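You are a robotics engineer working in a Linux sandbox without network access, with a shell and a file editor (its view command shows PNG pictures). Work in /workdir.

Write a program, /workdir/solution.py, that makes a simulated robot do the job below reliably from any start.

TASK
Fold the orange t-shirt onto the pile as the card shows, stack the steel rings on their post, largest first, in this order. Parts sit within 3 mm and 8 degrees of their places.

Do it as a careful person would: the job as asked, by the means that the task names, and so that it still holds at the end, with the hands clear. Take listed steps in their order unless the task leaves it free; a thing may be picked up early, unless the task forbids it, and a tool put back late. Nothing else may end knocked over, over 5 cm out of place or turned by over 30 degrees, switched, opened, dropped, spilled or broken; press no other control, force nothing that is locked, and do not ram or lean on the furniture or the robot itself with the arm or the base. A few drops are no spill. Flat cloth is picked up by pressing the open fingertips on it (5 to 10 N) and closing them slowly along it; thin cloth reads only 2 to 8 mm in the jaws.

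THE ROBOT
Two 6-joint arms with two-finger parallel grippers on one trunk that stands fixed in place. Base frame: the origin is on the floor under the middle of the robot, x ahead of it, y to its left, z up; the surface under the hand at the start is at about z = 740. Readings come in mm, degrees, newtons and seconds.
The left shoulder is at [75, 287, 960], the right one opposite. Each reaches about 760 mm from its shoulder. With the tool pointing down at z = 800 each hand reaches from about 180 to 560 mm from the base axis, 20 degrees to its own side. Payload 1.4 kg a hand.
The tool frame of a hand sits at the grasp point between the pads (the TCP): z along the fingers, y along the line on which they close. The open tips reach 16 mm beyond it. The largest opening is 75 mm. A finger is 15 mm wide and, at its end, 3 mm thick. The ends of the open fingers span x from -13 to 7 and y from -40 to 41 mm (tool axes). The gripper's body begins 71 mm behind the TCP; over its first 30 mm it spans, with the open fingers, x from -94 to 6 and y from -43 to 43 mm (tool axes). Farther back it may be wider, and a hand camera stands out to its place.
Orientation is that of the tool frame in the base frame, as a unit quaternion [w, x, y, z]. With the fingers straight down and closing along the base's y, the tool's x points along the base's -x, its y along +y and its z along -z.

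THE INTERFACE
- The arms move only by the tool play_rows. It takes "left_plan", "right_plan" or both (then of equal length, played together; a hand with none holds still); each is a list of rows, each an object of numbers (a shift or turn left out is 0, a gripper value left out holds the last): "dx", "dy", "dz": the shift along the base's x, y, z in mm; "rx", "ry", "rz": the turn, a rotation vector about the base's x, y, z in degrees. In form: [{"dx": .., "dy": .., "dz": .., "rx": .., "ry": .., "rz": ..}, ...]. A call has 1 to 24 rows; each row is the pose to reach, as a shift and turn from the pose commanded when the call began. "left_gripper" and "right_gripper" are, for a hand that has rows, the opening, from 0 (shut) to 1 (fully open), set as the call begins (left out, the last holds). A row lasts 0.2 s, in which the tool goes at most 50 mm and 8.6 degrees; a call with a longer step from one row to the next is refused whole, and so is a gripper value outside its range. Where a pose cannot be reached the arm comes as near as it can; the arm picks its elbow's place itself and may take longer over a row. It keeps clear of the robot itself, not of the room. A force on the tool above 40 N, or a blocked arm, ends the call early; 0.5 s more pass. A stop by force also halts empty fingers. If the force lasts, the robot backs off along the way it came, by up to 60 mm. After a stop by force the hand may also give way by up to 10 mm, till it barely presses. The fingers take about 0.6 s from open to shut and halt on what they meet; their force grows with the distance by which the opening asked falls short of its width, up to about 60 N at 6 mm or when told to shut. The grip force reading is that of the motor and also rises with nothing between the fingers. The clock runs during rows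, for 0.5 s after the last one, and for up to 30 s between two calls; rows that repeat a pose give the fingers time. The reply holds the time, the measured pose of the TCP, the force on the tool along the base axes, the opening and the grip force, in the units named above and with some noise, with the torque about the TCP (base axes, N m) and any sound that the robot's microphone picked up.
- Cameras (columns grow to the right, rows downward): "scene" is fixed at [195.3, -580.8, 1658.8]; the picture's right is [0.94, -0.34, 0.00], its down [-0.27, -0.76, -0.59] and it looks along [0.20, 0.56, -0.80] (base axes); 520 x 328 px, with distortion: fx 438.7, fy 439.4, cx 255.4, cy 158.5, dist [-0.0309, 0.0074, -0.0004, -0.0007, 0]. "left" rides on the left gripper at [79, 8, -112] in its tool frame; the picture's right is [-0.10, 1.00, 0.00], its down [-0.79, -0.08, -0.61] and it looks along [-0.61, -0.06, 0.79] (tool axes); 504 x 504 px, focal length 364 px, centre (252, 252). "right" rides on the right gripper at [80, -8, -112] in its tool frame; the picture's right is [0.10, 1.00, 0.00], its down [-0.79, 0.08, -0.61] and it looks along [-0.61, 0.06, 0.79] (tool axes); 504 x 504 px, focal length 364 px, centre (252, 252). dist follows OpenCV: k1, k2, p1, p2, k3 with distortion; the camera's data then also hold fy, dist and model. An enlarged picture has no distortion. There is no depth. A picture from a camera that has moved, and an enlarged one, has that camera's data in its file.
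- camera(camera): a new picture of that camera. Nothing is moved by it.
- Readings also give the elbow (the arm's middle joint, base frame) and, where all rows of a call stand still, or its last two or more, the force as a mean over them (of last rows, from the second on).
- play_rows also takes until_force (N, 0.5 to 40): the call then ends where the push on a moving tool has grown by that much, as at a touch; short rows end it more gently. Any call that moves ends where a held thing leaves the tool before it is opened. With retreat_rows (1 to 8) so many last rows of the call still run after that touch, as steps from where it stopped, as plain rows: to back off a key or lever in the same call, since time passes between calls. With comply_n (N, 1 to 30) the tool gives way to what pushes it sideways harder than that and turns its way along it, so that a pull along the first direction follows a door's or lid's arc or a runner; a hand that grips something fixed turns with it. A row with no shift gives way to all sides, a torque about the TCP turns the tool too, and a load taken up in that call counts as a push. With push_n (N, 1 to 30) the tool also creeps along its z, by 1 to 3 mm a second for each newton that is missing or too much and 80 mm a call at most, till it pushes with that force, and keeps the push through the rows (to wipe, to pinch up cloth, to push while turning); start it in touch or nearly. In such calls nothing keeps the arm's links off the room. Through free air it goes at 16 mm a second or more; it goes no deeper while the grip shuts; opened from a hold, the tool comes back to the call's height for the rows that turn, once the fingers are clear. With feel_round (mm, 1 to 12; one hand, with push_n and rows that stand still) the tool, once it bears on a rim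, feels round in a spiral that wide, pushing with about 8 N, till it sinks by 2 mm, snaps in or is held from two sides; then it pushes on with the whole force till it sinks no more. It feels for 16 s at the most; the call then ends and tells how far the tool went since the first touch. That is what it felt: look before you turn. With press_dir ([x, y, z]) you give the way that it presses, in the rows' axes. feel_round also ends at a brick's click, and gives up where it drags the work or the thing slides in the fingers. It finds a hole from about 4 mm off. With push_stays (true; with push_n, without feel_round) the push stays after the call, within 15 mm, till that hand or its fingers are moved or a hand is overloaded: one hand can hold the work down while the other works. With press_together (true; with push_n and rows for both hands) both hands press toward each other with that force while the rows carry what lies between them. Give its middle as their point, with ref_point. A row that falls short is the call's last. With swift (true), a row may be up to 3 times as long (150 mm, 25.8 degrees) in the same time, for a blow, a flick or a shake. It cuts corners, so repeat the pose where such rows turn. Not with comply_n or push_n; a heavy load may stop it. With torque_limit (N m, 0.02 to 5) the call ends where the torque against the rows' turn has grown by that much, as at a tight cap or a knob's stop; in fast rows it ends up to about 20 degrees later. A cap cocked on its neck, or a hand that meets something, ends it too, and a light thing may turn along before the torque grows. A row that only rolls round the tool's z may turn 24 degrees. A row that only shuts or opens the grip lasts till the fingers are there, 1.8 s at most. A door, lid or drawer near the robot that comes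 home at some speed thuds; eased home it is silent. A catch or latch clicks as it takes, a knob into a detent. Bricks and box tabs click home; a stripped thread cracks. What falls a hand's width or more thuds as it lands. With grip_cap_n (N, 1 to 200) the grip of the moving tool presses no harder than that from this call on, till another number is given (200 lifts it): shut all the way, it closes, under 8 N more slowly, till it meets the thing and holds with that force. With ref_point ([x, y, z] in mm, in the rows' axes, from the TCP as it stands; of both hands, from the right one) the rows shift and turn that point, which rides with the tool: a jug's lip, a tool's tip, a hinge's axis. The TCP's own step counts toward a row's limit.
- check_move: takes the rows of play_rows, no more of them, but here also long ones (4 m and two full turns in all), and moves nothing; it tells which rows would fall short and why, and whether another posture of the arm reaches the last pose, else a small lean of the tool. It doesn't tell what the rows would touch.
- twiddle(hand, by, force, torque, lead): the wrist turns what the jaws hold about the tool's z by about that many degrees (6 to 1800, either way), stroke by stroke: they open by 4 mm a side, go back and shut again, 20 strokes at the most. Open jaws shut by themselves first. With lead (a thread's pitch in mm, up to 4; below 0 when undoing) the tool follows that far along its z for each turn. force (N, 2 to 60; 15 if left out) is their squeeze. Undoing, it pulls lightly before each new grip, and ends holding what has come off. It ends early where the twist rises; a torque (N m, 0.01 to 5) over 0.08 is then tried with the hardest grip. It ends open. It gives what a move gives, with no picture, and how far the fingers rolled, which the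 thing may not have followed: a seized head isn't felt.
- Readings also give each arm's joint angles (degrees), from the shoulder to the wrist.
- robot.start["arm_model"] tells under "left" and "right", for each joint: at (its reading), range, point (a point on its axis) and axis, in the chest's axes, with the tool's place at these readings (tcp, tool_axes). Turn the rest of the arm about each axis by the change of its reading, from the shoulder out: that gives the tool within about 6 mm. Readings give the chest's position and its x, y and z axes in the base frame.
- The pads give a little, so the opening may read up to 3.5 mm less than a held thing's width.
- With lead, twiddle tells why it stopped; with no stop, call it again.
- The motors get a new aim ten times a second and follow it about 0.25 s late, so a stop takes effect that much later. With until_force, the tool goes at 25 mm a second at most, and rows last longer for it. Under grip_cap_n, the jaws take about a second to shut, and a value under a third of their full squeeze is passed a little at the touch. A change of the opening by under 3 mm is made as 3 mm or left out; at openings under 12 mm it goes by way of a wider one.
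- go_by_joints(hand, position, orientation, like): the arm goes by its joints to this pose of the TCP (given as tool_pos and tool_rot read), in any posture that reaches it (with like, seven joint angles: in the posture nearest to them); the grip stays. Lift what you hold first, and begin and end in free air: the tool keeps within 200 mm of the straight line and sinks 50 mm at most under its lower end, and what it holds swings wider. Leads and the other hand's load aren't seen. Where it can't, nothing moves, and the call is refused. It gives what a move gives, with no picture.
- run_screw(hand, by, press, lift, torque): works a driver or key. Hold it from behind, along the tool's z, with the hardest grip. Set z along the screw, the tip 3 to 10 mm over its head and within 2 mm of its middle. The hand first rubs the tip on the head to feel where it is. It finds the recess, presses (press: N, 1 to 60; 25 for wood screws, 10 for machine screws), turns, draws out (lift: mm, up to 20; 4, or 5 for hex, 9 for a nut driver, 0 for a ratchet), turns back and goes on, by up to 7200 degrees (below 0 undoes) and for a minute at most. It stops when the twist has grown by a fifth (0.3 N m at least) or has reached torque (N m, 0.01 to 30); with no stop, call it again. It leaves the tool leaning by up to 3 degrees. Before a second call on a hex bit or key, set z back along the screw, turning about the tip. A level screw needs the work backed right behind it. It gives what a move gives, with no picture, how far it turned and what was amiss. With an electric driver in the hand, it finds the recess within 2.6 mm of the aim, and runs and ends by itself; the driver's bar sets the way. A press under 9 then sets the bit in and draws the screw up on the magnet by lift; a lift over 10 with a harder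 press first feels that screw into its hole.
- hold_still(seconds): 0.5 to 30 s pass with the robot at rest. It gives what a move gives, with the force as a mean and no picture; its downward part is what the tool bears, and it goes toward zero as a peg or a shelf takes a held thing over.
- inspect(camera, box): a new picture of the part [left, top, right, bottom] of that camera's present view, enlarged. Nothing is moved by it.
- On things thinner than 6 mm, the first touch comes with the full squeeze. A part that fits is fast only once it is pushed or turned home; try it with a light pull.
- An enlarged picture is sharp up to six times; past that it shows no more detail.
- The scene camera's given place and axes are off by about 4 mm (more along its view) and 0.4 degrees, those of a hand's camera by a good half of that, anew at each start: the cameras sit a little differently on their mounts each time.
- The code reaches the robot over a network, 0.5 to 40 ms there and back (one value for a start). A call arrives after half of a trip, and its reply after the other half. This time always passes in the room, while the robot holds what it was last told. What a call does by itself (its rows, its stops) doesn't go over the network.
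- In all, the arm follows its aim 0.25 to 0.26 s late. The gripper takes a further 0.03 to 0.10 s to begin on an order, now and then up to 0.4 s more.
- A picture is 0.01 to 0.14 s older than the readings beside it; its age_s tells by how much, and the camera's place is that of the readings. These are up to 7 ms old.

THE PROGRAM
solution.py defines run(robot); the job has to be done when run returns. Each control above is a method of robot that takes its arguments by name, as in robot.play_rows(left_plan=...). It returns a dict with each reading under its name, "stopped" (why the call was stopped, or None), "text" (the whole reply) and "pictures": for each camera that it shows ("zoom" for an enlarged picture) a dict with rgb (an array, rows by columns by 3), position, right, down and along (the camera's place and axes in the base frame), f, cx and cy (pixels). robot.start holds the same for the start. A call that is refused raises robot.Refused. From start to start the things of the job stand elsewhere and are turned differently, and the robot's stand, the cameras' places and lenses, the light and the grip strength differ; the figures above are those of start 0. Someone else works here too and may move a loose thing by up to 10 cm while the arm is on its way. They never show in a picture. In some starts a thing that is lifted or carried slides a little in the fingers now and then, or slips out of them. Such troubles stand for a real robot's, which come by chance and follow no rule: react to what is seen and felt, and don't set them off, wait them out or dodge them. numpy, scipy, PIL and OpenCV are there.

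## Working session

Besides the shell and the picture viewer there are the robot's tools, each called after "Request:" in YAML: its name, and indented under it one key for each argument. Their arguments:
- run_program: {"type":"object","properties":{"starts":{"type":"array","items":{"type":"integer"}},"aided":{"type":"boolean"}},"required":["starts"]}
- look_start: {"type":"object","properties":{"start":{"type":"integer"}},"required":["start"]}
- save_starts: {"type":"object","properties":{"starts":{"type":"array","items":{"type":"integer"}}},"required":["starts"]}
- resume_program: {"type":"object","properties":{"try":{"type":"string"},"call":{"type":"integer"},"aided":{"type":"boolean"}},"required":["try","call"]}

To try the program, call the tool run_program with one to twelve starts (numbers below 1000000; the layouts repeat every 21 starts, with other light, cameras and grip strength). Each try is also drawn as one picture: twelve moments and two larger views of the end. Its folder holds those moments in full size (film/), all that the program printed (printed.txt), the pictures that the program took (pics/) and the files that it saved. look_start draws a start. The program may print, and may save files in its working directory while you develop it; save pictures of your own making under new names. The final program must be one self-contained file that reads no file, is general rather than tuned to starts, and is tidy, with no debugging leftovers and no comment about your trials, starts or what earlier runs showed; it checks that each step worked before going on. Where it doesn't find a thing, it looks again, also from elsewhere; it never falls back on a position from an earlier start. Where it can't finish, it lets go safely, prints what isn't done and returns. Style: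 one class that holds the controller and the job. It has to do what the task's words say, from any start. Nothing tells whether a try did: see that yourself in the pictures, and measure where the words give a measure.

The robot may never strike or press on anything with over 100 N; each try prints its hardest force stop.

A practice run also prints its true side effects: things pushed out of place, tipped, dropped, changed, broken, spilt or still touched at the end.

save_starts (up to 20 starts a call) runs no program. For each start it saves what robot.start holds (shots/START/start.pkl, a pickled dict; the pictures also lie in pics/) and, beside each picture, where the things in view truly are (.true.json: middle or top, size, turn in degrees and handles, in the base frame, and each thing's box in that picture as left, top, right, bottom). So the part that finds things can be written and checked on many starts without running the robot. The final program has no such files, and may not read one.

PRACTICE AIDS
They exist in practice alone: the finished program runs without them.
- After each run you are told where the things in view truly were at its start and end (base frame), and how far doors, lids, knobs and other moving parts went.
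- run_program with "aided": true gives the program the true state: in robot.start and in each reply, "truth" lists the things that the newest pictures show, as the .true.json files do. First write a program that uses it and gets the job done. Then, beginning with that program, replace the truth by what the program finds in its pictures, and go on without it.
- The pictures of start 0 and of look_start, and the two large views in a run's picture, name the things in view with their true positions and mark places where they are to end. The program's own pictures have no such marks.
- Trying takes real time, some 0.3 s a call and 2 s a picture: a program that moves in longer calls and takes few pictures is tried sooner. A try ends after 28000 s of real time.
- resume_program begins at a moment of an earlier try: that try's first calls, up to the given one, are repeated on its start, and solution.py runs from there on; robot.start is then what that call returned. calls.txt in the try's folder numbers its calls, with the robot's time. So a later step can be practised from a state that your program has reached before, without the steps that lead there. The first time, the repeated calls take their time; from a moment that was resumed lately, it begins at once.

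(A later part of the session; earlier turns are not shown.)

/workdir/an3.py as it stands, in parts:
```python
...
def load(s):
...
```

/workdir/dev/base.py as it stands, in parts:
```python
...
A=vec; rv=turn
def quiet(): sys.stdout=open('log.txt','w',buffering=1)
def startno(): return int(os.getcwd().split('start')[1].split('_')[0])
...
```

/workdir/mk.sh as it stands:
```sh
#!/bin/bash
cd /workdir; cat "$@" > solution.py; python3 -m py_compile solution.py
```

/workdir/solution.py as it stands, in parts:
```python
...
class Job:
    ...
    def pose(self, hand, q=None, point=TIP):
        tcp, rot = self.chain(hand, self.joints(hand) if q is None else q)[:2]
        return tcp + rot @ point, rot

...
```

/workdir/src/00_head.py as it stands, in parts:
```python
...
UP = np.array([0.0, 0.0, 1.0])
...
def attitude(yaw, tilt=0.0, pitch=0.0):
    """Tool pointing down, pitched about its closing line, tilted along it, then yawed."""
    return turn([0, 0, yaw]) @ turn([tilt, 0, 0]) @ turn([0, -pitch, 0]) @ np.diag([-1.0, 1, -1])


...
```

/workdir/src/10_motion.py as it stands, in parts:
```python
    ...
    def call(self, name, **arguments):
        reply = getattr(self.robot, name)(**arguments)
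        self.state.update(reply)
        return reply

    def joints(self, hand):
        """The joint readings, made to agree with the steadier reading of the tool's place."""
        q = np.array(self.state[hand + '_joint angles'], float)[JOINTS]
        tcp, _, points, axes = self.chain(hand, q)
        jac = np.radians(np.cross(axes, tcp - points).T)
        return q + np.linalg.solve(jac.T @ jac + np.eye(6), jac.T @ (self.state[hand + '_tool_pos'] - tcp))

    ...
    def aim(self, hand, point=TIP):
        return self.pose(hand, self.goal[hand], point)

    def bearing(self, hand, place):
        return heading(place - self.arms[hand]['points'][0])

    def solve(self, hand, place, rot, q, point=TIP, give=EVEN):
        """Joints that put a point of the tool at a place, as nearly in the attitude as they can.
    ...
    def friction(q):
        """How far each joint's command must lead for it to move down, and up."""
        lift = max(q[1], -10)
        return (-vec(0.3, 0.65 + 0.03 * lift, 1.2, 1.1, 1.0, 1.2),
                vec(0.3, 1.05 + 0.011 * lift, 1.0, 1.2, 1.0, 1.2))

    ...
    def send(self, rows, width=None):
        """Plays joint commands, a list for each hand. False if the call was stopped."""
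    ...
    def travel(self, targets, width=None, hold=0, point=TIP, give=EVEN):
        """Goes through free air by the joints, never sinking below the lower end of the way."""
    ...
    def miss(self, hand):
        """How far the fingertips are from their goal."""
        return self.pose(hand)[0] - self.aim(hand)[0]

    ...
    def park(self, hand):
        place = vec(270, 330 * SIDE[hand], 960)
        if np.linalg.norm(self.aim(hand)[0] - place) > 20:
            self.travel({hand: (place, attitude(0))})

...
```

```bash
cd /workdir; cat > f1b.py <<'EOF'
import pickle,numpy as np,sys
np.set_printoptions(linewidth=200,suppress=True,precision=1)
import solution as S
class R: start=pickle.load(open('shots/1/start.pkl','rb'))
b=S.Job(R)
for s in (22,133):
    d=pickle.load(open(f'runs/014_start{s}/data.pkl','rb'))
    d=[x for x in d if x[0] in('arrive','stair')]
    for t,sent,q,g in d:
        print(sent,q,b.pose('right',sent)[0],b.pose('right',q)[0]-b.pose('right',sent)[0])
EOF
python3 f1b.py; cat fake.py | head -30
```

```text
[26.3 63.2 33.8 82.4 89.  17.3] [26.8 61.9 35.  81.4 89.1 16.2] [474.3 -77.5 852. ] [0.  3.  5.3]
[26.4 63.5 34.1 82.7 89.3 17.6] [26.7 62.1 34.8 81.9 89.2 16.8] [471.6 -78.7 849. ] [2.  3.3 8.1]
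[26.5 63.7 34.4 83.  89.6 17.9] [26.8 62.  35.  82.1 89.2 17. ] [468.9 -80.  846.1] [ 3.3  4.4 11. ]
[26.6 64.  34.7 83.3 89.9 18.2] [26.8 62.4 36.  82.6 89.3 17.1] [466.2 -81.3 843.3] [-0.3  2.5  7.1]
[26.7 64.2 35.  83.6 90.2 18.5] [26.8 62.4 36.2 82.6 89.3 17.8] [463.4 -82.6 840.5] [1.3 3.8 9.1]
[26.8 64.5 35.3 83.9 90.5 18.8] [26.8 62.6 36.5 82.9 89.6 18. ] [460.7 -84.  837.8] [2.2 3.3 9.8]
[26.9 64.7 35.6 84.2 90.8 19.1] [26.9 63.1 36.3 83.3 90.  18.3] [457.9 -85.3 835.1] [3.  3.3 9.3]
[27.  65.  35.9 84.5 91.1 19.4] [27.  63.9 36.4 83.8 90.3 18.6] [455.2 -86.7 832.5] [1.9 2.4 5.7]
[27.1 65.2 36.2 84.8 91.4 19.7] [27.  64.  37.1 84.  90.6 18.7] [452.4 -88.1 829.9] [1.7 1.8 5.3]
[27.  65.  35.9 84.5 91.1 19.4] [27.  63.9 36.8 83.9 90.7 18.8] [455.2 -86.7 832.5] [0.9 0.8 4.7]
[26.9 64.7 35.6 84.2 90.8 19.1] [26.8 63.7 37.  83.7 90.7 18.8] [457.9 -85.3 835.1] [-1.1 -1.5  2.4]
[26.8 64.5 35.3 83.9 90.5 18.8] [26.8 63.9 35.4 83.7 90.6 18.7] [460.7 -84.  837.8] [ 1.8 -0.   4.2]
[26.7 64.2 35.  83.6 90.2 18.5] [26.8 63.6 35.9 83.4 90.6 18.7] [463.4 -82.6 840.5] [-1.  -1.6  1.7]
[26.6 64.  34.7 83.3 89.9 18.2] [26.7 63.7 35.3 83.5 90.5 18.7] [466.2 -81.3 843.3] [-2.  -2.   0.1]
[26.5 63.7 34.4 83.  89.6 17.9] [26.7 63.6 35.4 83.4 90.5 18.6] [468.9 -80.  846.1] [-4.3 -3.5 -2.2]
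[26.4 63.5 34.1 82.7 89.3 17.6] [26.7 63.6 34.6 82.8 90.1 18.4] [471.6 -78.7 849. ] [-2.4 -1.3 -2.6]
[26.3 63.2 33.8 82.4 89.  17.3] [26.6 63.8 34.8 82.3 89.6 18.2] [474.3 -77.5 852. ] [-4.4 -1.5 -8.3]
[26.2 63.  33.5 82.1 88.7 17. ] [26.5 63.5 33.8 81.9 89.5 17.7] [477.  -76.2 855. ] [-1.3 -0.5 -5.3]
[26.1 62.7 33.2 81.8 88.4 16.7] [26.5 63.3 34.1 81.7 89.4 17.7] [479.6 -75.  858. ] [-3.9 -1.4 -8.2]
[26.  62.5 32.9 81.5 88.1 16.4] [26.5 63.4 33.7 81.7 89.  17.2] [482.3 -73.8 861.1] [ -5.7  -1.7 -10.9]
[25.9 62.2 32.6 81.2 87.8 16.1] [26.3 63.3 34.  81.5 88.7 17. ] [484.9 -72.6 864.3] [ -8.3  -3.1 -13.9]
[26.  62.5 32.9 81.5 88.1 16.4] [26.3 63.5 33.6 81.4 88.6 16.9] [482.3 -73.8 861.1] [ -4.1  -0.8 -10.9]
[26.1 62.7 33.2 81.8 88.4 16.7] [26.3 63.6 34.4 81.2 88.7 17. ] [479.6 -75.  858. ] [ -4.   -1.  -11.9]
[26.2 63.  33.5 82.1 88.7 17. ] [26.4 63.2 34.3 81.6 88.7 17. ] [477.  -76.2 855. ] [-1.5  0.4 -4.7]
[26.3 63.2 33.8 82.4 89.  17.3] [26.4 63.7 34.4 82.3 88.7 17. ] [474.3 -77.5 852. ] [-3.  -0.4 -5.6]
[26.4 63.5 34.1 82.7 89.3 17.6] [26.5 63.7 36.3 82.  88.8 17.1] [471.6 -78.7 849. ] [-6.7 -1.1 -9.9]
[26.5 63.7 34.4 83.  89.6 17.9] [26.5 63.5 35.6 82.1 88.8 17.2] [468.9 -80.  846.1] [-1.3  1.1 -3.3]
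[26.6 64.  34.7 83.3 89.9 18.2] [26.5 63.5 35.4 82.7 89.  17.5] [466.2 -81.3 843.3] [0.1 1.7 1.4]
[26.7 64.2 35.  83.6 90.2 18.5] [26.6 63.8 34.6 83.2 89.2 17.6] [463.4 -82.6 840.5] [3.  3.1 5. ]
[26.8 64.5 35.3 83.9 90.5 18.8] [26.7 63.8 35.8 83.2 89.6 18.1] [460.7 -84.  837.8] [1.3 1.9 3. ]
[26.9 64.7 35.6 84.2 90.8 19.1] [26.7 63.8 37.5 83.3 90.1 18.2] [457.9 -85.3 835.1] [-2.1 -1.1 -0.4]
[27.  65.  35.9 84.5 91.1 19.4] [26.7 64.  37.  83.5 90.1 18.3] [455.2 -86.7 832.5] [1.5 0.6 3.1]
[27.1 65.2 36.2 84.8 91.4 19.7] [26.8 63.9 37.3 83.8 90.5 19. ] [452.4 -88.1 829.9] [2.7 0.6 5.5]
[25.8 63.3 33.8 82.4 91.  14.9] [26.2 61.2 36.5 80.4 90.1 15.6] [479.3 -89.3 851.4] [-1.2  7.2  5. ]
[25.9 63.5 34.1 82.7 91.3 15.2] [26.2 61.2 36.3 81.1 90.3 15.5] [476.6 -90.5 848.5] [-0.3  6.7  8.8]
[26.  63.8 34.4 83.  91.6 15.5] [26.2 61.7 35.5 81.7 90.7 15.5] [473.9 -91.8 845.6] [ 2.8  7.  11.2]
[26.1 64.  34.7 83.3 91.9 15.8] [26.2 62.3 35.3 82.4 91.  15.6] [471.1 -93.  842.8] [ 2.7  5.8 10.2]
[26.2 64.3 35.  83.6 92.2 16.1] [26.3 62.6 36.2 82.7 91.5 15.6] [468.4 -94.3 840.1] [0.7 3.4 7.4]
[26.3 64.5 35.3 83.9 92.5 16.4] [26.3 63.1 35.3 83.2 91.6 15.6] [465.7 -95.6 837.4] [ 4.2  5.3 10.2]
[26.4 64.8 35.6 84.2 92.8 16.7] [26.4 63.3 35.5 83.5 91.8 16. ] [462.9 -96.9 834.8] [ 4.7  5.4 10.7]
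[26.5 65.  35.9 84.5 93.1 17. ] [26.4 63.6 36.6 83.7 92.1 16.1] [460.1 -98.3 832.2] [2.2 3.7 7.6]
[26.6 65.3 36.2 84.8 93.4 17.3] [26.5 63.6 36.8 83.8 92.3 16.6] [457.4 -99.6 829.7] [3.9 4.3 9.1]
[26.5 65.  35.9 84.5 93.1 17. ] [26.4 63.8 36.1 84.1 92.3 16.7] [460.1 -98.3 832.2] [2.6 3.3 8.1]
[26.4 64.8 35.6 84.2 92.8 16.7] [26.4 63.7 36.2 83.9 92.3 16.6] [462.9 -96.9 834.8] [0.3 2.  6. ]
[26.3 64.5 35.3 83.9 92.5 16.4] [26.3 63.8 35.4 83.9 92.3 16.6] [465.7 -95.6 837.4] [0.4 1.8 5.2]
[26.2 64.3 35.  83.6 92.2 16.1] [26.3 63.6 35.2 83.8 92.3 16.6] [468.4 -94.3 840.1] [-0.8  1.   4.1]
[26.1 64.  34.7 83.3 91.9 15.8] [26.2 63.7 34.9 83.7 92.2 16.4] [471.1 -93.  842.8] [-1.6 -0.3  2.1]
[26.  63.8 34.4 83.  91.6 15.5] [26.2 63.5 34.7 83.6 92.2 16.3] [473.9 -91.8 845.6] [-3.  -0.8  1.5]
[25.9 63.5 34.1 82.7 91.3 15.2] [26.2 63.6 34.2 83.5 91.9 15.8] [476.6 -90.5 848.5] [-4.1 -0.7 -0.6]
[25.8 63.3 33.8 82.4 91.  14.9] [26.2 63.6 34.9 82.6 91.8 15.3] [479.3 -89.3 851.4] [-5.4 -1.7 -6.5]
[25.7 63.  33.5 82.1 90.7 14.6] [26.  63.2 33.1 82.4 91.4 15.2] [482.  -88.1 854.3] [-0.1  1.2  0.5]
[25.6 62.8 33.2 81.8 90.4 14.3] [26.  63.3 33.7 82.2 91.3 14.8] [484.7 -86.9 857.3] [-4.8 -0.9 -5.8]
[25.5 62.5 32.9 81.5 90.1 14. ] [25.9 63.4 33.4 82.1 90.9 14.7] [487.3 -85.7 860.4] [-6.2 -1.1 -8.7]
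[25.4 62.3 32.6 81.2 89.8 13.7] [25.8 63.4 33.2 81.7 90.6 14.3] [490.  -84.5 863.5] [ -6.4  -1.6 -11.6]
[25.5 62.5 32.9 81.5 90.1 14. ] [25.8 63.5 33.6 81.3 90.6 14.2] [487.3 -85.7 860.4] [ -3.7  -0.8 -10.7]
[25.6 62.8 33.2 81.8 90.4 14.3] [25.8 63.2 33.7 81.2 90.6 14.2] [484.7 -86.9 857.3] [-0.6  0.8 -6.1]
[25.7 63.  33.5 82.1 90.7 14.6] [25.8 63.5 33.6 81.5 90.7 14.3] [482.  -88.1 854.3] [ 0.7  1.8 -4.7]
[25.8 63.3 33.8 82.4 91.  14.9] [25.9 63.5 33.7 81.9 90.8 14.3] [479.3 -89.3 851.4] [ 1.2  2.2 -1.7]
[25.9 63.5 34.1 82.7 91.3 15.2] [25.9 63.4 34.  82.  90.8 14.6] [476.6 -90.5 848.5] [2.7 3.1 0.9]
[26.  63.8 34.4 83.  91.6 15.5] [26.  63.7 34.3 82.4 90.8 14.7] [473.9 -91.8 845.6] [1.8 3.3 0.7]
[26.1 64.  34.7 83.3 91.9 15.8] [26.  63.6 35.3 82.4 91.1 15.2] [471.1 -93.  842.8] [1.4 2.  0.3]
[26.2 64.3 35.  83.6 92.2 16.1] [26.1 63.7 36.1 82.7 91.5 15.3] [468.4 -94.3 840.1] [ 0.   0.9 -0.6]
[26.3 64.5 35.3 83.9 92.5 16.4] [26.1 63.8 36.  83.2 91.7 15.9] [465.7 -95.6 837.4] [1.3 1.7 2.8]
[26.4 64.8 35.6 84.2 92.8 16.7] [26.1 63.7 35.8 83.7 91.8 16.1] [462.9 -96.9 834.8] [2.8 2.3 6.7]
[26.5 65.  35.9 84.5 93.1 17. ] [26.1 63.8 36.3 83.9 92.  16.4] [460.1 -98.3 832.2] [2.9 1.9 6.9]
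[26.6 65.3 36.2 84.8 93.4 17.3] [26.2 64.  36.1 84.2 92.4 16.7] [457.4 -99.6 829.7] [5.7 2.6 9.6]
# kinematic stand-in, to catch coding errors before a real try
import pickle,json,glob,sys,os,importlib.util,numpy as np
n=int(sys.argv[1]); spec=importlib.util.spec_from_file_location('sol','/workdir/solution.py'); S=importlib.util.module_from_spec(spec); spec.loader.exec_module(S)
st=pickle.load(open(f'/workdir/shots/{n%21}/start.pkl','rb'))
th={}
for f in glob.glob(f'/workdir/shots/{n%21}/**/*.true.json',recursive=True):
    for t in json.load(open(f))['things']: th[(t['name'],t['centre'][2])]=t
st['truth']=list(th.values())
class R:
    start=st
    class Refused(Exception): pass
    def __init__(s): s.j=S.Job(s); s.st=dict(st); s.p={h:s.j.chain(h,s.j.joints(h))[:2] for h in S.HANDS}; s.q={h:s.j.joints(h) for h in S.HANDS}
    def play_rows(s,**a):
        for h in S.HANDS:
            if h+'_plan' in a:
                p0,R0=s.p[h]; assert 1<=len(a[h+'_plan'])<=24
                for r in a[h+'_plan']:
                    p=p0+[r['dx'],r['dy'],r['dz']]; Rr=S.turn([r['rx'],r['ry'],r['rz']])@R0
                    assert np.linalg.norm(p-s.p[h][0])<50 and np.linalg.norm(S.turn_of(Rr@s.p[h][1].T))<8.6
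                    s.p[h]=(p,Rr); s.q[h]=s.j.solve(h,p,Rr,s.q[h],np.zeros(3),(5,5,5))
                s.st[h+'_joint angles']=np.insert(s.q[h],2,0).tolist(); s.st[h+'_tool_pos']=p.tolist(); s.st['clock']=round(s.st['clock']+.5+.2*len(a[h+'_plan']),1)
        return dict(s.st,stopped=None)
    def camera(s,camera): return dict(s.st,stopped=None)
d=f'/tmp/f_start{n}'; os.makedirs(d,exist_ok=True); os.chdir(d)
if hasattr(S,'FAKE'): S.FAKE()
if len(sys.argv)>2: exec(open(sys.argv[2]).read())
S.run(R())
```

```bash
cd /workdir; cat > dev/f1.py <<'EOF'
H='right'
class F1(Dev):
    def resync(s,h): print('resync skipped')
def run(robot):
    quiet(); b=F1(robot)
    b.park('left'); P=A(480,-82,840); br=b.bearing(H,P)
    for R in (attitude(br),attitude(br+80),attitude(br,0,22)):
        b.travel({H:(P,R)},0,hold=1); print('posture',b.goal[H],b.joints(H))
        def rec(tag):
            q=b.joints(H); print(tag,'e',np.round((b.sent[H]-q)*100),'dq',np.round((q-rec.q)*100),'tip',b.pose(H)[0]-P); rec.q=q
        rec.q=b.joints(H)
        for k in range(5): b.send({H:[b.sent[H]]}); rec('same')
        for k in range(3): b.send({H:[b.sent[H]]*4}); rec('same4')
        for k in range(2): b.call('hold_still',seconds=.6); rec('still')
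        for d,n in ((1,6),(-1,10)):
            for k in range(n):
                b.send({H:[b.sent[H]+d*A(.1,.25,.3,.3,.3,.3)]*(2 if startno()==22 else 1)}); rec(f'stair{d}')
EOF
./mk.sh src/00_head.py src/10_motion.py src/20_sight.py src/40_rings.py dev/base.py dev/f1.py
```

```text
(no output)
```

Request:
run_program:
  starts: [22,133]
  aided: true

```text
start 22: the program ran to its end; ended at 86 s after 82 calls; force stops 0; side effects: none; picture: runs/015_start22/film.png
truly, at the start (base frame, mm): orange t-shirt middle [411.0, 298.0, 742.0], its own corners (two of the hem, then the upper outer ends) [[196.0, 110.0, 742.0], [165.0, 442.0, 742.0], [502.0, 560.0, 743.0], [549.0, 57.0, 743.0]], the middle of its top edge [613.0, 317.0, 742.0], 100% lying open; large ballast ring middle [480.0, -180.0, 746.0], turned -90.0 degrees; medium ballast ring middle [606.0, -108.0, 746.0], turned -51.0 degrees; small ballast ring middle [597.0, -242.0, 746.0], turned 15.0 degrees; tiny ballast ring middle [479.0, 4.0, 746.0], turned 140.0 degrees; probe box middle [230.0, -360.0, 755.0], turned -87.0 degrees; brown carton left bottom flap middle [250.0, -560.0, 748.0], turned to 0.0 degrees (shut 90.0, open 0.0); gauge block box middle [320.0, -360.0, 754.0], turned -94.0 degrees; brown carton left wall middle [335.0, -560.0, 748.0], turned to 2.0 degrees (shut 90.0, open 0.0); brown carton front bottom flap middle [246.0, -595.0, 742.0], turned to 0.0 degrees (shut 90.0, open 0.0); brown carton middle [335.0, -595.0, 742.0], turned -90.0 degrees; load cell box middle [410.0, -360.0, 760.0], turned -85.0 degrees; brown carton left top flap middle [420.0, -560.0, 748.0], turned to 0.0 degrees (shut 90.0, open 0.0); brown carton front top flap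 middle [424.0, -595.0, 742.0], turned to 0.0 degrees (shut 90.0, open 0.0); folded orange t-shirt middle [292.0, -92.0, 771.0], turned -91.0 degrees; address label middle [560.0, -380.0, 815.0], turned -90.0 degrees
truly, at the end (base frame, mm): orange t-shirt middle [411.0, 298.0, 742.0], its own corners (two of the hem, then the upper outer ends) [[196.0, 110.0, 742.0], [165.0, 442.0, 742.0], [502.0, 560.0, 743.0], [549.0, 57.0, 743.0]], the middle of its top edge [613.0, 317.0, 742.0], 100% lying open; large ballast ring middle [480.0, -180.0, 746.0], turned -90.0 degrees; medium ballast ring middle [606.0, -108.0, 746.0], turned -51.0 degrees; small ballast ring middle [597.0, -242.0, 746.0], turned 15.0 degrees; tiny ballast ring middle [479.0, 4.0, 746.0], turned 140.0 degrees; folded orange t-shirt middle [292.0, -92.0, 771.0], turned -91.0 degrees; folded orange t-shirt middle [302.0, -90.0, 750.0], turned -94.0 degrees; folding card middle [738.0, -130.0, 834.0], turned -89.0 degrees; load cell box middle [410.0, -360.0, 760.0], turned -85.0 degrees; address label middle [560.0, -380.0, 815.0], turned -90.0 degrees; label feeder middle [586.0, -380.0, 777.0], turned -90.0 degrees; gauge block box middle [320.0, -360.0, 754.0], turned -94.0 degrees; probe box middle [230.0, -360.0, 755.0], turned -87.0 degrees
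truly, parts that move: brown carton left bottom flap turns from 90 (shut) to 0 (open) degrees: 0 at the start, 0 to 0 on the way, 0 at the end; brown carton left wall turns from 90 (shut) to 0 (open) degrees: 2 at the start, 2 to 2 on the way, 2 at the end; brown carton front bottom flap turns from 90 (shut) to 0 (open) degrees: 0 at the start, 0 to 0 on the way, 0 at the end; brown carton left top flap turns from 90 (shut) to 0 (open) degrees: 0 at the start, 0 to 0 on the way, 0 at the end; brown carton front top flap turns from 90 (shut) to 0 (open) degrees: 0 at the start, 0 to 0 on the way, 0 at the end; brown carton back bottom flap turns from 90 (shut) to 0 (open) degrees: 0 at the start, 0 to 0 on the way, 0 at the end

start 133: the program ran to its end; ended at 77 s after 82 calls; force stops 0; side effects: none; picture: runs/015_start133/film.png
truly, at the start (base frame, mm): orange t-shirt middle [421.0, 270.0, 742.0], its own corners (two of the hem, then the upper outer ends) [[202.0, 88.0, 742.0], [178.0, 420.0, 742.0], [518.0, 530.0, 743.0], [553.0, 27.0, 743.0]], the middle of its top edge [623.0, 285.0, 742.0], 100% lying open; large ballast ring middle [614.0, -129.0, 746.0], turned -100.0 degrees; medium ballast ring middle [569.0, -46.0, 746.0], turned 90.0 degrees; small ballast ring middle [477.0, 10.0, 746.0], turned 97.0 degrees; tiny ballast ring middle [400.0, -273.0, 746.0], turned -11.0 degrees; folded orange t-shirt middle [287.0, -106.0, 771.0], turned -88.0 degrees; folded orange t-shirt middle [298.0, -101.0, 750.0], turned -90.0 degrees; gauge block box middle [320.0, -360.0, 754.0], turned -94.0 degrees; load cell box middle [410.0, -360.0, 760.0], turned -85.0 degrees; address label middle [560.0, -380.0, 815.0], turned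 -90.0 degrees; label feeder middle [586.0, -380.0, 777.0], turned -90.0 degrees
truly, at the end (base frame, mm): orange t-shirt middle [421.0, 270.0, 742.0], its own corners (two of the hem, then the upper outer ends) [[202.0, 88.0, 742.0], [178.0, 420.0, 742.0], [518.0, 530.0, 743.0], [553.0, 27.0, 743.0]], the middle of its top edge [623.0, 285.0, 742.0], 100% lying open; large ballast ring middle [614.0, -129.0, 746.0], turned -100.0 degrees; medium ballast ring middle [569.0, -46.0, 746.0], turned 90.0 degrees; small ballast ring middle [477.0, 10.0, 746.0], turned 97.0 degrees; tiny ballast ring middle [400.0, -273.0, 746.0], turned -11.0 degrees; folded orange t-shirt middle [287.0, -106.0, 771.0], turned -88.0 degrees; folded orange t-shirt middle [298.0, -101.0, 750.0], turned -90.0 degrees; folding card middle [739.0, -105.0, 834.0], turned -90.0 degrees; load cell box middle [410.0, -360.0, 760.0], turned -85.0 degrees; address label middle [560.0, -380.0, 815.0], turned -90.0 degrees; label feeder middle [586.0, -380.0, 777.0], turned -90.0 degrees; gauge block box middle [320.0, -360.0, 754.0], turned -94.0 degrees
```

```bash
cd /workdir/runs; cat 015_start22/log.txt; grep -v same 015_start133/log.txt
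```

```text
posture [27.4 63.9 35.  79.8 90.   0. ] [28.3 63.8 36.  79.5 89.2  0.4]
same e [ -46.  188. -209.  126.  -20.   60.] dq [ -8.   3. -10.  18.  -1.  20.] tip [-7.1  6.7 -2.4]
same e [ -44.  188. -209.  127.  -21.   60.] dq [-1.  0. -0. -1.  1. -0.] tip [-7.   6.6 -2.4]
same e [ -44.  188. -208.  128.  -21.   61.] dq [-1.  0. -1. -1.  0. -0.] tip [-6.9  6.6 -2.4]
same e [ -44.  188. -208.  128.  -21.   61.] dq [0. 0. 0. 0. 0. 0.] tip [-6.9  6.6 -2.4]
same e [ -42.  187. -207.  130.  -18.   60.] dq [-2.  0. -1. -1. -3.  1.] tip [-6.8  6.6 -2.4]
same4 e [ -42.  184. -200.  127.  -18.   60.] dq [-0.  3. -7.  2.  0. -0.] tip [-6.7  6.6 -2.4]
same4 e [ -40.  182. -197.  126.  -19.   60.] dq [-1.  2. -3.  1.  0. -0.] tip [-6.6  6.5 -2.4]
same4 e [ -38.  183. -196.  127.  -20.   60.] dq [-2. -1. -1. -1.  1. -0.] tip [-6.4  6.4 -2.3]
still e [ -38.  183. -195.  129.  -20.   60.] dq [-1.  0. -1. -1.  0. -0.] tip [-6.3  6.4 -2.3]
still e [ -37.  179. -188.  126.  -20.   60.] dq [-0.  3. -7.  2.  0. -0.] tip [-6.2  6.4 -2.3]
stair1 e [-27. 147. -60.  82.  10.  80.] dq [  0.  57. -98.  75.  -0.  10.] tip [-6.6  6.2 -2.6]
stair1 e [-21. 168. -47.  80.  31.  60.] dq [ 3.  4. 17. 32.  9. 50.] tip [-8.8  5.5 -3.3]
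stair1 e [-12. 167. -55.  79.  62.  80.] dq [ 1. 27. 39. 31. -0. 10.] tip [-12.    4.   -6.6]
stair1 e [ -4. 119. -27.  48.  69.  81.] dq [ 2. 72.  2. 61. 23. 29.] tip [-15.7   1.5 -11.7]
stair1 e [  0. 126.  12.  66.  71.  80.] dq [  6.  18. -10.  12.  28.  31.] tip [-16.1   1.1 -12.6]
stair1 e [  4. 134. -98.  72.  90.  80.] dq [  7.  17. 141.  23.  11.  30.] tip [-22.8  -2.  -18.5]
stair-1 e [  -0.  118. -147.   55.   61.   50.] dq [ -6.  -9.  19. -13.  -1.   0.] tip [-22.6  -2.4 -18.6]
stair-1 e [  -9.  107. -147.   39.   31.   20.] dq [ -1. -14. -30. -14.   0.  -0.] tip [-20.6  -1.5 -16.7]
stair-1 e [ -14.   71. -150.   37.   -1.    0.] dq [ -5.  11. -28. -27.   2. -10.] tip [-18.5  -0.9 -16.8]
stair-1 e [-18.  82. -97.  36. -20. -30.] dq [ -7. -36. -83. -29. -11.   0.] tip [-13.4   1.6 -11.5]
stair-1 e [ -25.   47. -100.    2.  -51.  -60.] dq [ -3.  10. -27.   4.   1.  -0.] tip [-12.7   1.7 -11.3]
stair-1 e [ -33.   42. -112.   -6.  -71.  -79.] dq [ -2. -20. -18. -22.  -9. -10.] tip [-10.8   2.8  -9.3]
stair-1 e [ -29.  -15. -145.   51.  -59.  -90.] dq [-14.  32.   3. -88. -42. -19.] tip [ -8.1   4.3 -12.5]
stair-1 e [ -41.   -3. -107.   40.  -89. -110.] dq [  2. -37. -67. -18.  -1. -10.] tip [-4.2  6.5 -7.3]
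stair-1 e [-44. -37. -89.   7. -71. -80.] dq [ -6.   9. -49.   3. -48. -61.] tip [-3.   7.8 -6.1]
stair-1 e [ -41.  -39. -156.   38.  -62.  -89.] dq [-14. -24.  37. -61. -39. -20.] tip [-1.4  8.5 -6. ]
posture [ 32.2  53.1  55.8  71.2  90.  -75.2] [ 32.2  52.5  56.8  70.1  90.3 -75.2]
same e [  32. -162.   -7.    2.   70.  -89.] dq [ -0.  -2.   4.  -5.   0. -31.] tip [ 1.7 -0.3  0.4]
same e [  31. -160.   -9.    4.   71.  -89.] dq [ 1. -3.  2. -2. -1. -0.] tip [ 1.7 -0.2  0.5]
same e [  29. -159.  -10.    3.   68.  -89.] dq [ 2. -0.  1.  1.  3.  0.] tip [ 1.6 -0.2  0.5]
same e [  29. -158.  -10.    2.   68.  -89.] dq [ 0. -1. -0.  1.  0.  0.] tip [ 1.6 -0.2  0.6]
same e [  29. -158.  -10.    2.   68.  -89.] dq [0. 0. 0. 0. 0. 0.] tip [ 1.6 -0.2  0.6]
same4 e [  25. -158.  -11.    1.   59.  -90.] dq [ 5. -1.  1.  1.  8.  0.] tip [ 1.5 -0.1  0.7]
same4 e [  25. -156.  -11.    0.   59.  -90.] dq [ 0. -1. -0.  1.  0.  0.] tip [ 1.5 -0.1  0.8]
same4 e [  23. -150.  -19.    5.   60.  -89.] dq [ 1. -6.  8. -5. -1. -1.] tip [ 1.4 -0.   0.9]
still e [  24. -151.  -20.    4.   60.  -89.] dq [-0.  1.  1.  1.  0.  0.] tip [ 1.3 -0.1  0.8]
still e [  23. -151.  -21.    3.   60.  -89.] dq [ 1. -0.  1.  1. -0.  0.] tip [ 1.2 -0.1  0.8]
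stair1 e [  35. -125.    5.   28.   90.  -50.] dq [-1. -1.  4.  5.  0. -9.] tip [ 1.  -0.5  0.7]
stair1 e [  35. -100.   26.   49.   80.  -20.] dq [10.  0.  9.  9. 40. -0.] tip [ 0.6 -1.3  0.6]
stair1 e [ 35. -79. -43.  76.  79.  10.] dq [10.  3. 99.  3. 31.  0.] tip [-3.5 -4.1 -3.6]
stair1 e [ 45. -57. -14.  97.  99.  30.] dq [ 1.  3.  2. 10.  9. 10.] tip [-3.9 -4.6 -3.8]
stair1 e [ 34. -33.  15. 116.  79.  60.] dq [20.  1.  1. 10. 50.  0.] tip [-4.3 -4.8 -3.5]
stair1 e [46. -6. 11. 62. 99. 81.] dq [-1. -2. 34. 84. 11.  9.] tip [-8.7 -8.1 -4.4]
stair-1 e [ 32. -33. -11.  41.  60.  51.] dq [ 4.  2. -8. -9.  8.  0.] tip [-8.  -7.6 -4.2]
stair-1 e [ 25. -56. -42.   9.  39.  20.] dq [-3. -2.  1.  3. -9.  0.] tip [-8.1 -7.7 -4.1]
stair-1 e [ 16. -76. -32. -18.   9.  -9.] dq [ -1.  -5. -40.  -3.  -0.  -1.] tip [-6.2 -6.5 -2.1]
stair-1 e [  5. -99. -59. -36. -21. -39.] dq [  1.  -2.  -2. -12.  -0.  -0.] tip [-5.7 -6.1 -1.9]
stair-1 e [  -4. -120.  -50.  -69.  -51.  -60.] dq [ -1.  -3. -39.   3.   1. -10.] tip [-4.  -5.1  0. ]
stair-1 e [  -7. -141.  -73.  -40.  -70.  -80.] dq [ -8.  -5.  -7. -60. -11. -10.] tip [-1.2 -3.7  0.4]
stair-1 e [ -13. -163. -104.  -63.  -92.  -90.] dq [ -4.  -3.   1.  -7.  -8. -20.] tip [-0.8 -3.5  0.5]
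stair-1 e [ -10. -181. -131.  -33.  -70.  -80.] dq [-13.  -7.  -3. -59. -52. -40.] tip [ 1.6 -1.4  0.7]
stair-1 e [ -13. -189. -119.  -39.  -72.  -69.] dq [ -7. -17. -42. -24. -28. -41.] tip [4.6 0.8 3.7]
stair-1 e [ -16. -156. -144.  -24.  -61.  -50.] dq [ -7. -58.  -5. -45. -41. -49.] tip [7.4 3.3 8.2]
posture [27.4 36.2 85.9 35.8 90.   0. ] [27.5 36.5 85.6 36.1 89.7  0. ]
same e [ -40. -196.  130. -123.  -69.   80.] dq [ -1.  -1.   2. -16.   0.  40.] tip [-0.4  2.2 -0.3]
same e [ -40. -193.  128. -122.  -69.   80.] dq [ 0. -3.  2. -2.  0. -0.] tip [-0.4  2.2 -0.2]
same e [ -40. -192.  126. -123.  -69.   80.] dq [-0. -1.  1.  2.  0. -0.] tip [-0.5  2.1 -0.2]
same e [ -39. -192.  126. -124.  -69.   80.] dq [-1. -0.  0.  1.  0. -0.] tip [-0.5  2.  -0.2]
same e [ -39. -192.  126. -124.  -69.   80.] dq [0. 0. 0. 0. 0. 0.] tip [-0.5  2.  -0.2]
same4 e [ -38. -189.  121. -120.  -70.   80.] dq [-1. -3.  5. -4.  0. -0.] tip [-0.5  1.9 -0.2]
same4 e [ -37. -185.  116. -118.  -70.   80.] dq [-0. -5.  5. -2.  0. -0.] tip [-0.6  1.8 -0.1]
same4 e [ -33. -184.  115. -118.  -61.   81.] dq [-4. -0.  0.  1. -9. -0.] tip [-0.6  1.7 -0.1]
still e [ -33. -183.  113. -116.  -61.   81.] dq [ 0. -1.  2. -2.  0. -0.] tip [-0.6  1.7 -0.1]
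still e [ -33. -181.  112. -118.  -61.   81.] dq [-0. -2.  1.  2.  0. -0.] tip [-0.7  1.6 -0. ]
stair1 e [ -23. -154.   74.  -77.  -31.   91.] dq [ -0.  -1.  68. -11.   0.  20.] tip [-3.8  0.2 -3.3]
stair1 e [ -16. -135.   84.  -44.  -10.  110.] dq [ 3.  6. 20. -3.  9. 10.] tip [-4.8 -0.3 -4.7]
stair1 e [  -4. -108.   87.  -18.   19.   80.] dq [-2. -2. 27.  3.  1. 60.] tip [-6.5 -0.9 -6. ]
stair1 e [ -3. -86. 104.  11.  52.  90.] dq [ 8.  3. 13.  1. -3. 21.] tip [-7.7 -0.5 -6.9]
stair1 e [ -4. -58.  87.  43.  69. 101.] dq [11. -3. 46. -2. 13. 19.] tip [-10.3  -1.1  -9. ]
stair1 e [ -7. -39.  64.  63.  50.  70.] dq [13.  6. 53. 10. 49. 60.] tip [-13.6  -3.  -12.2]
stair-1 e [ -2. -56.  34.  29.  32.  40.] dq [-14.  -7.   1.   4. -12.   1.] tip [-13.2  -3.6 -11.7]
stair-1 e [-11. -82.   4.  -1.   2.  10.] dq [-1.  0. -0. -1.  1. -0.] tip [-13.1  -3.7 -11.7]
stair-1 e [ -10. -103.  -27.  -28.  -19.  -20.] dq [-10.  -4.   0.  -2. -10.  -0.] tip [-12.7  -4.1 -11.4]
stair-1 e [ -18. -125.  -55.  -58.  -50.  -40.] dq [ -3.  -3.  -2.  -0.   1. -10.] tip [-12.4  -4.3 -11. ]
stair-1 e [ -25. -149.  -77.  -91.  -81.  -70.] dq [-3. -1. -7.  3.  1. -0.] tip [-12.   -4.4 -10.6]
stair-1 e [ -33. -175.  -75. -114. -102.  -89.] dq [ -2.   1. -32.  -7.  -9. -10.] tip [-10.1  -3.4  -9.1]
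stair-1 e [ -37. -192.  -83. -136.  -80. -100.] dq [ -6.  -9. -22.  -8. -52. -20.] tip [-8.9 -1.6 -7.2]
stair-1 e [ -34. -190. -107. -127.  -61.  -89.] dq [-13. -27.  -7. -39. -49. -40.] tip [-6.6 -0.2 -4.4]
stair-1 e [ -47. -186. -124.  -75.  -90.  -80.] dq [  3. -28. -12. -83.  -1. -40.] tip [-2.2  2.1 -0.7]
stair-1 e [ -24. -188. -135.  -76.  -61.  -69.] dq [-33. -23. -20. -28. -59. -40.] tip [0.9 2.4 2.5]
posture [27.5 64.  35.  79.8 90.   0. ] [27.7 64.  36.2 79.4 90.4 -0.3]
still e [ -45.  164. -221.  137.   60.  -60.] dq [-0.  2. -4.  1.  0. -0.] tip [-3.  -2.1 -4.8]
still e [ -43.  164. -220.  138.   60.  -59.] dq [-1.  0. -0. -1.  1. -0.] tip [-2.9 -2.2 -4.8]
stair1 e [ -35.  186. -219.  151.   80.  -30.] dq [ 2.  2. 29. 17.  9.  0.] tip [-4.6 -3.3 -5.9]
stair1 e [ -25.  188. -131.  131.  100.    1.] dq [ -0.  23. -58.  50.  10.  -0.] tip [-4.8 -3.8 -5.2]
stair1 e [-11. 173. -90. 113.  89.  21.] dq [ -3.  40. -12.  47.  41.  10.] tip [-6.3 -6.3 -7.5]
stair1 e [ -15.  198. -101.  121.   60.   50.] dq [14. -0. 42. 23. 59.  0.] tip [-8.4 -8.2 -8.8]
stair1 e [ -1. 148. -79.  79.  82.  80.] dq [-4. 75.  8. 71.  8.  1.] tip [-12.7 -11.1 -14.1]
stair1 e [ 13. 130. -14.  66. 111.  80.] dq [ -4.  43. -36.  44.   1.  30.] tip [-14.  -11.9 -15.8]
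stair-1 e [ -1. 117. -83.  45.  62.  40.] dq [  3. -12.  39. -10.  19.  10.] tip [-14.7 -12.6 -16.3]
stair-1 e [ -8.  90. -92.  17.  31.  20.] dq [ -3.   2. -20.  -2.   1. -10.] tip [-13.7 -12.5 -15.8]
stair-1 e [ -11.   81. -147.    1.    9.   -9.] dq [ -7. -15.  24. -14.  -8.  -1.] tip [-13.6 -12.7 -15.6]
stair-1 e [-20.  48. -99.   5. -18. -40.] dq [ -1.   8. -78. -33.  -3.   1.] tip [ -9.6 -10.6 -13.8]
stair-1 e [ -27.   32. -142.   -9.  -39.  -40.] dq [ -3.  -9.  13. -16.  -9. -30.] tip [ -9.2 -10.5 -13.7]
stair-1 e [-35.  13. -78. -39. -60. -29.] dq [ -3.  -6. -93.  -0.  -9. -40.] tip [ -5.4  -8.9 -10. ]
stair-1 e [ -45.   -2. -121.  -53.  -90.  -60.] dq [  0. -10.  13. -16.  -0.   0.] tip [-5.1 -8.6 -9.8]
stair-1 e [-50.  -9.  51. -48. -78. -40.] dq [  -5.  -18. -202.  -35.  -42.  -50.] tip [ 3.8 -3.4 -1.2]
stair-1 e [-55.  -9. -22. -50. -90. -60.] dq [ -5. -26.  44. -28. -18. -10.] tip [ 3.8 -3.3 -1. ]
stair-1 e [-41. -49.  48. -82. -68. -40.] dq [ -24.   16. -101.    2.  -52.  -49.] tip [ 7.3 -2.3  1.5]
posture [ 32.3  52.9  56.   71.1  90.  -75.2] [ 32.1  53.   56.   71.   89.6 -75.2]
still e [  33. -218.   91. -105.  -59.  -79.] dq [ 1. -1. -1. -0. -0.  0.] tip [-0.4  1.  -0.2]
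still e [  31. -216.   91. -106.  -59.  -79.] dq [ 1. -1.  0.  1. -0.  0.] tip [-0.5  1.1 -0.1]
stair1 e [  41. -166.   25.  -50.  -28.  -50.] dq [  0. -25.  96. -26.  -1.   1.] tip [-3.1 -0.5 -2.2]
stair1 e [  48. -142.    9.  -14.  -11.  -19.] dq [ 3.  1. 46. -6. 13. -1.] tip [-4.7 -1.7 -4.1]
stair1 e [  45. -116.   38.   13.   20.    0.] dq [12. -1.  2.  3. -1. 11.] tip [-5.4 -0.9 -4.1]
stair1 e [ 52. -91. -15.  40.  51.  30.] dq [ 3. -1. 82.  3. -1.  1.] tip [-9.1 -2.9 -7.4]
stair1 e [ 52. -66.   7.  52.  81.  50.] dq [10.  0.  8. 18. -0. 10.] tip [-10.5  -2.9  -7.7]
stair1 e [ 44. -49.  41.  66.  70.  61.] dq [18.  8. -4. 16. 41. 19.] tip [-11.2  -3.1  -7.8]
stair-1 e [ 35. -72.   2.  36.  40.  31.] dq [-1. -2.  9.  0.  1.  0.] tip [-11.5  -3.4  -8. ]
stair-1 e [ 26. -93. -32.  15.  10.  11.] dq [ -1.  -4.   4.  -9.  -0. -10.] tip [-11.2  -3.3  -7.9]
stair-1 e [  19. -114.  -60.   -5.  -11.  -19.] dq [ -3.  -4.  -2. -10.  -8.  -0.] tip [-10.7  -2.9  -7.6]
stair-1 e [  14. -135.  -88.  -36.  -40.  -49.] dq [-5. -4. -2.  0. -2.  0.] tip [-10.4  -3.1  -7.2]
stair-1 e [   6. -156. -115.  -51.  -60.  -50.] dq [ -2.  -4.  -2. -15. -10. -29.] tip [-9.5 -2.5 -6.9]
stair-1 e [   3. -176.  -93.  -81.  -69.  -70.] dq [ -7.  -5. -53.   0. -21. -10.] tip [-7.2 -0.9 -4.5]
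stair-1 e [  -1. -196.  -68.  -82.  -78.  -49.] dq [ -6.  -5. -54. -28. -22. -51.] tip [-3.6  1.5 -2.1]
stair-1 e [  -6. -207.  -94.  -92.  -69.  -70.] dq [ -5. -13.  -4. -21. -38.  -8.] tip [-2.9  3.  -1.2]
stair-1 e [ -12. -157. -124.  -29.  -81.  -50.] dq [ -4. -75.  -0. -93. -19. -51.] tip [2.2 6.4 4.6]
stair-1 e [ -21. -177.  -99.  -56.  -78.  -70.] dq [ -1.  -5. -55.  -2. -33. -10.] tip [4.2 8.7 7.2]
posture [27.5 36.2 86.1 35.7 90.   0. ] [27.6 36.1 86.7 35.5 90.4  0.3]
still e [ -40. -151.   25.  -68.   52.   40.] dq [ 2. -0.  0.  1.  9.  0.] tip [-1.8 -1.  -1.6]
still e [ -39. -149.   25.  -69.   52.   40.] dq [-1. -2.  0.  1.  0. -0.] tip [-1.7 -1.1 -1.5]
stair1 e [ -28. -129.   44.  -38.   81.   70.] dq [-1.  5. 11. -2.  0. -0.] tip [-2.3 -1.5 -2.4]
stair1 e [ -25. -105.   32.   -9.   60.   60.] dq [ 7.  1. 42.  1. 51. 40.] tip [-4.2 -3.4 -4.7]
stair1 e [-14. -79.  33.  22.  80.  81.] dq [-1. -1. 28. -1. 10. 10.] tip [-5.4 -4.5 -6.1]
stair1 e [-11. -52.  65.  43.  62.  60.] dq [ 7. -2. -2.  9. 48. 51.] tip [-5.4 -5.1 -5.9]
stair1 e [-10. -29.  95.  70.  62.  60.] dq [ 9.  3. -0.  3. 30. 30.] tip [-5.6 -5.2 -6.1]
stair1 e [ -1. -12.  67.  94.  89.  61.] dq [ 2.  8. 59.  5.  3. 29.] tip [-9.1 -6.8 -9.7]
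stair-1 e [ -4. -36.  36.  43.  60.  31.] dq [-7. -1.  1. 22. -1.  0.] tip [-9.8 -7.7 -9.8]
stair-1 e [ -8. -55.   2.  12.  31.   0.] dq [-7. -5.  4.  1. -1.  0.] tip [-9.6 -8.2 -9.6]
stair-1 e [ -8. -80. -27. -18.  11. -30.] dq [-10.  -1.  -1.  -0. -10.   0.] tip [-9.4 -8.6 -9.5]
stair-1 e [ -19. -102.  -55.  -47.  -18.  -50.] dq [  1.  -2.  -2.  -1.  -0. -10.] tip [-9.1 -8.5 -9.2]
stair-1 e [ -26. -125.  -84.  -77.  -49.  -80.] dq [-3. -2. -1.  0.  1. -0.] tip [-8.9 -8.7 -9. ]
stair-1 e [ -36. -146. -113.  -74.  -79.  -60.] dq [  0.  -4.  -1. -33.  -0. -50.] tip [-7.4 -8.2 -8.3]
stair-1 e [ -40. -167.  -95. -107.  -68.  -80.] dq [ -6.  -3. -48.   3. -41. -10.] tip [-5.2 -6.3 -5.7]
stair-1 e [ -51. -192.  -81. -123.  -98.  -80.] dq [  1.   0. -44. -14.  -0. -30.] tip [-2.3 -4.9 -3.3]
stair-1 e [ -58. -194. -109. -102.  -89.  -50.] dq [ -3. -23.  -1. -51. -39. -60.] tip [-0.1 -3.1 -0.9]
stair-1 e [ -52. -204. -113. -105.  -87.  -70.] dq [-16. -15. -26. -28. -31. -10.] tip [ 2.8 -2.1  2. ]
```

```bash
cd /workdir; cat > dev/f1.py <<'EOF'
H='right'
class F1(Dev):
    def resync(s,h): print('resync skipped')
    def again(s,h,lead,scale,rows):
        goal=s.goal[h]; place,rot=s.aim(h)
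        up=s.solve(h,place+20*UP,rot,goal)-goal
        back=scale*np.where(up<-1e-3,-1,1)*np.maximum(np.abs(up),A(1.4,4.5,3.5,3.5,3,3))
        if lead is None:
            low,high=s.friction(goal); lead=np.where(back>0,low,high)
        c=goal+lead
        s.send({h:[c+back]*2+[c+back*k/rows for k in range(rows-1,-1,-1)]+[c]})
        return c-s.joints(h)
def run(robot):
    quiet(); b=F1(robot); rng=np.random.default_rng(1)
    b.park('left'); P=A(480,-82,840); br=b.bearing(H,P)
    for P,R in ((P,attitude(br+75)),(P,attitude(br,0,22)),(A(370,60,800),attitude(100)),(A(260,-380,850),attitude(0))):
        b.travel({H:(P,R)},0,hold=1); print('posture',b.goal[H],b.miss(H))
        lead=None; out=[]
        for k in range(9):
            b.goal[H]=b.solve(H,P+rng.uniform(-4,4,3),R,b.goal[H])
            lead=b.again(H,lead,*{22:(1,3),133:(1,1),44:(1.4,3)}[startno()])
            print(b.miss(H),np.round(lead*100))
EOF
./mk.sh src/00_head.py src/10_motion.py src/20_sight.py src/40_rings.py dev/base.py dev/f1.py; python3 -c "
import pickle;print(pickle.load(open('shots/1/start.pkl','rb'))['arm_model']['right']['range'])"
```

```text
[[-148.0, 173.0], [-88.0, 118.0], [0.0, 0.0], [2.0, 175.0], [-88.0, 88.0], [2.0, 178.0], [-118.0, 118.0]]
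```

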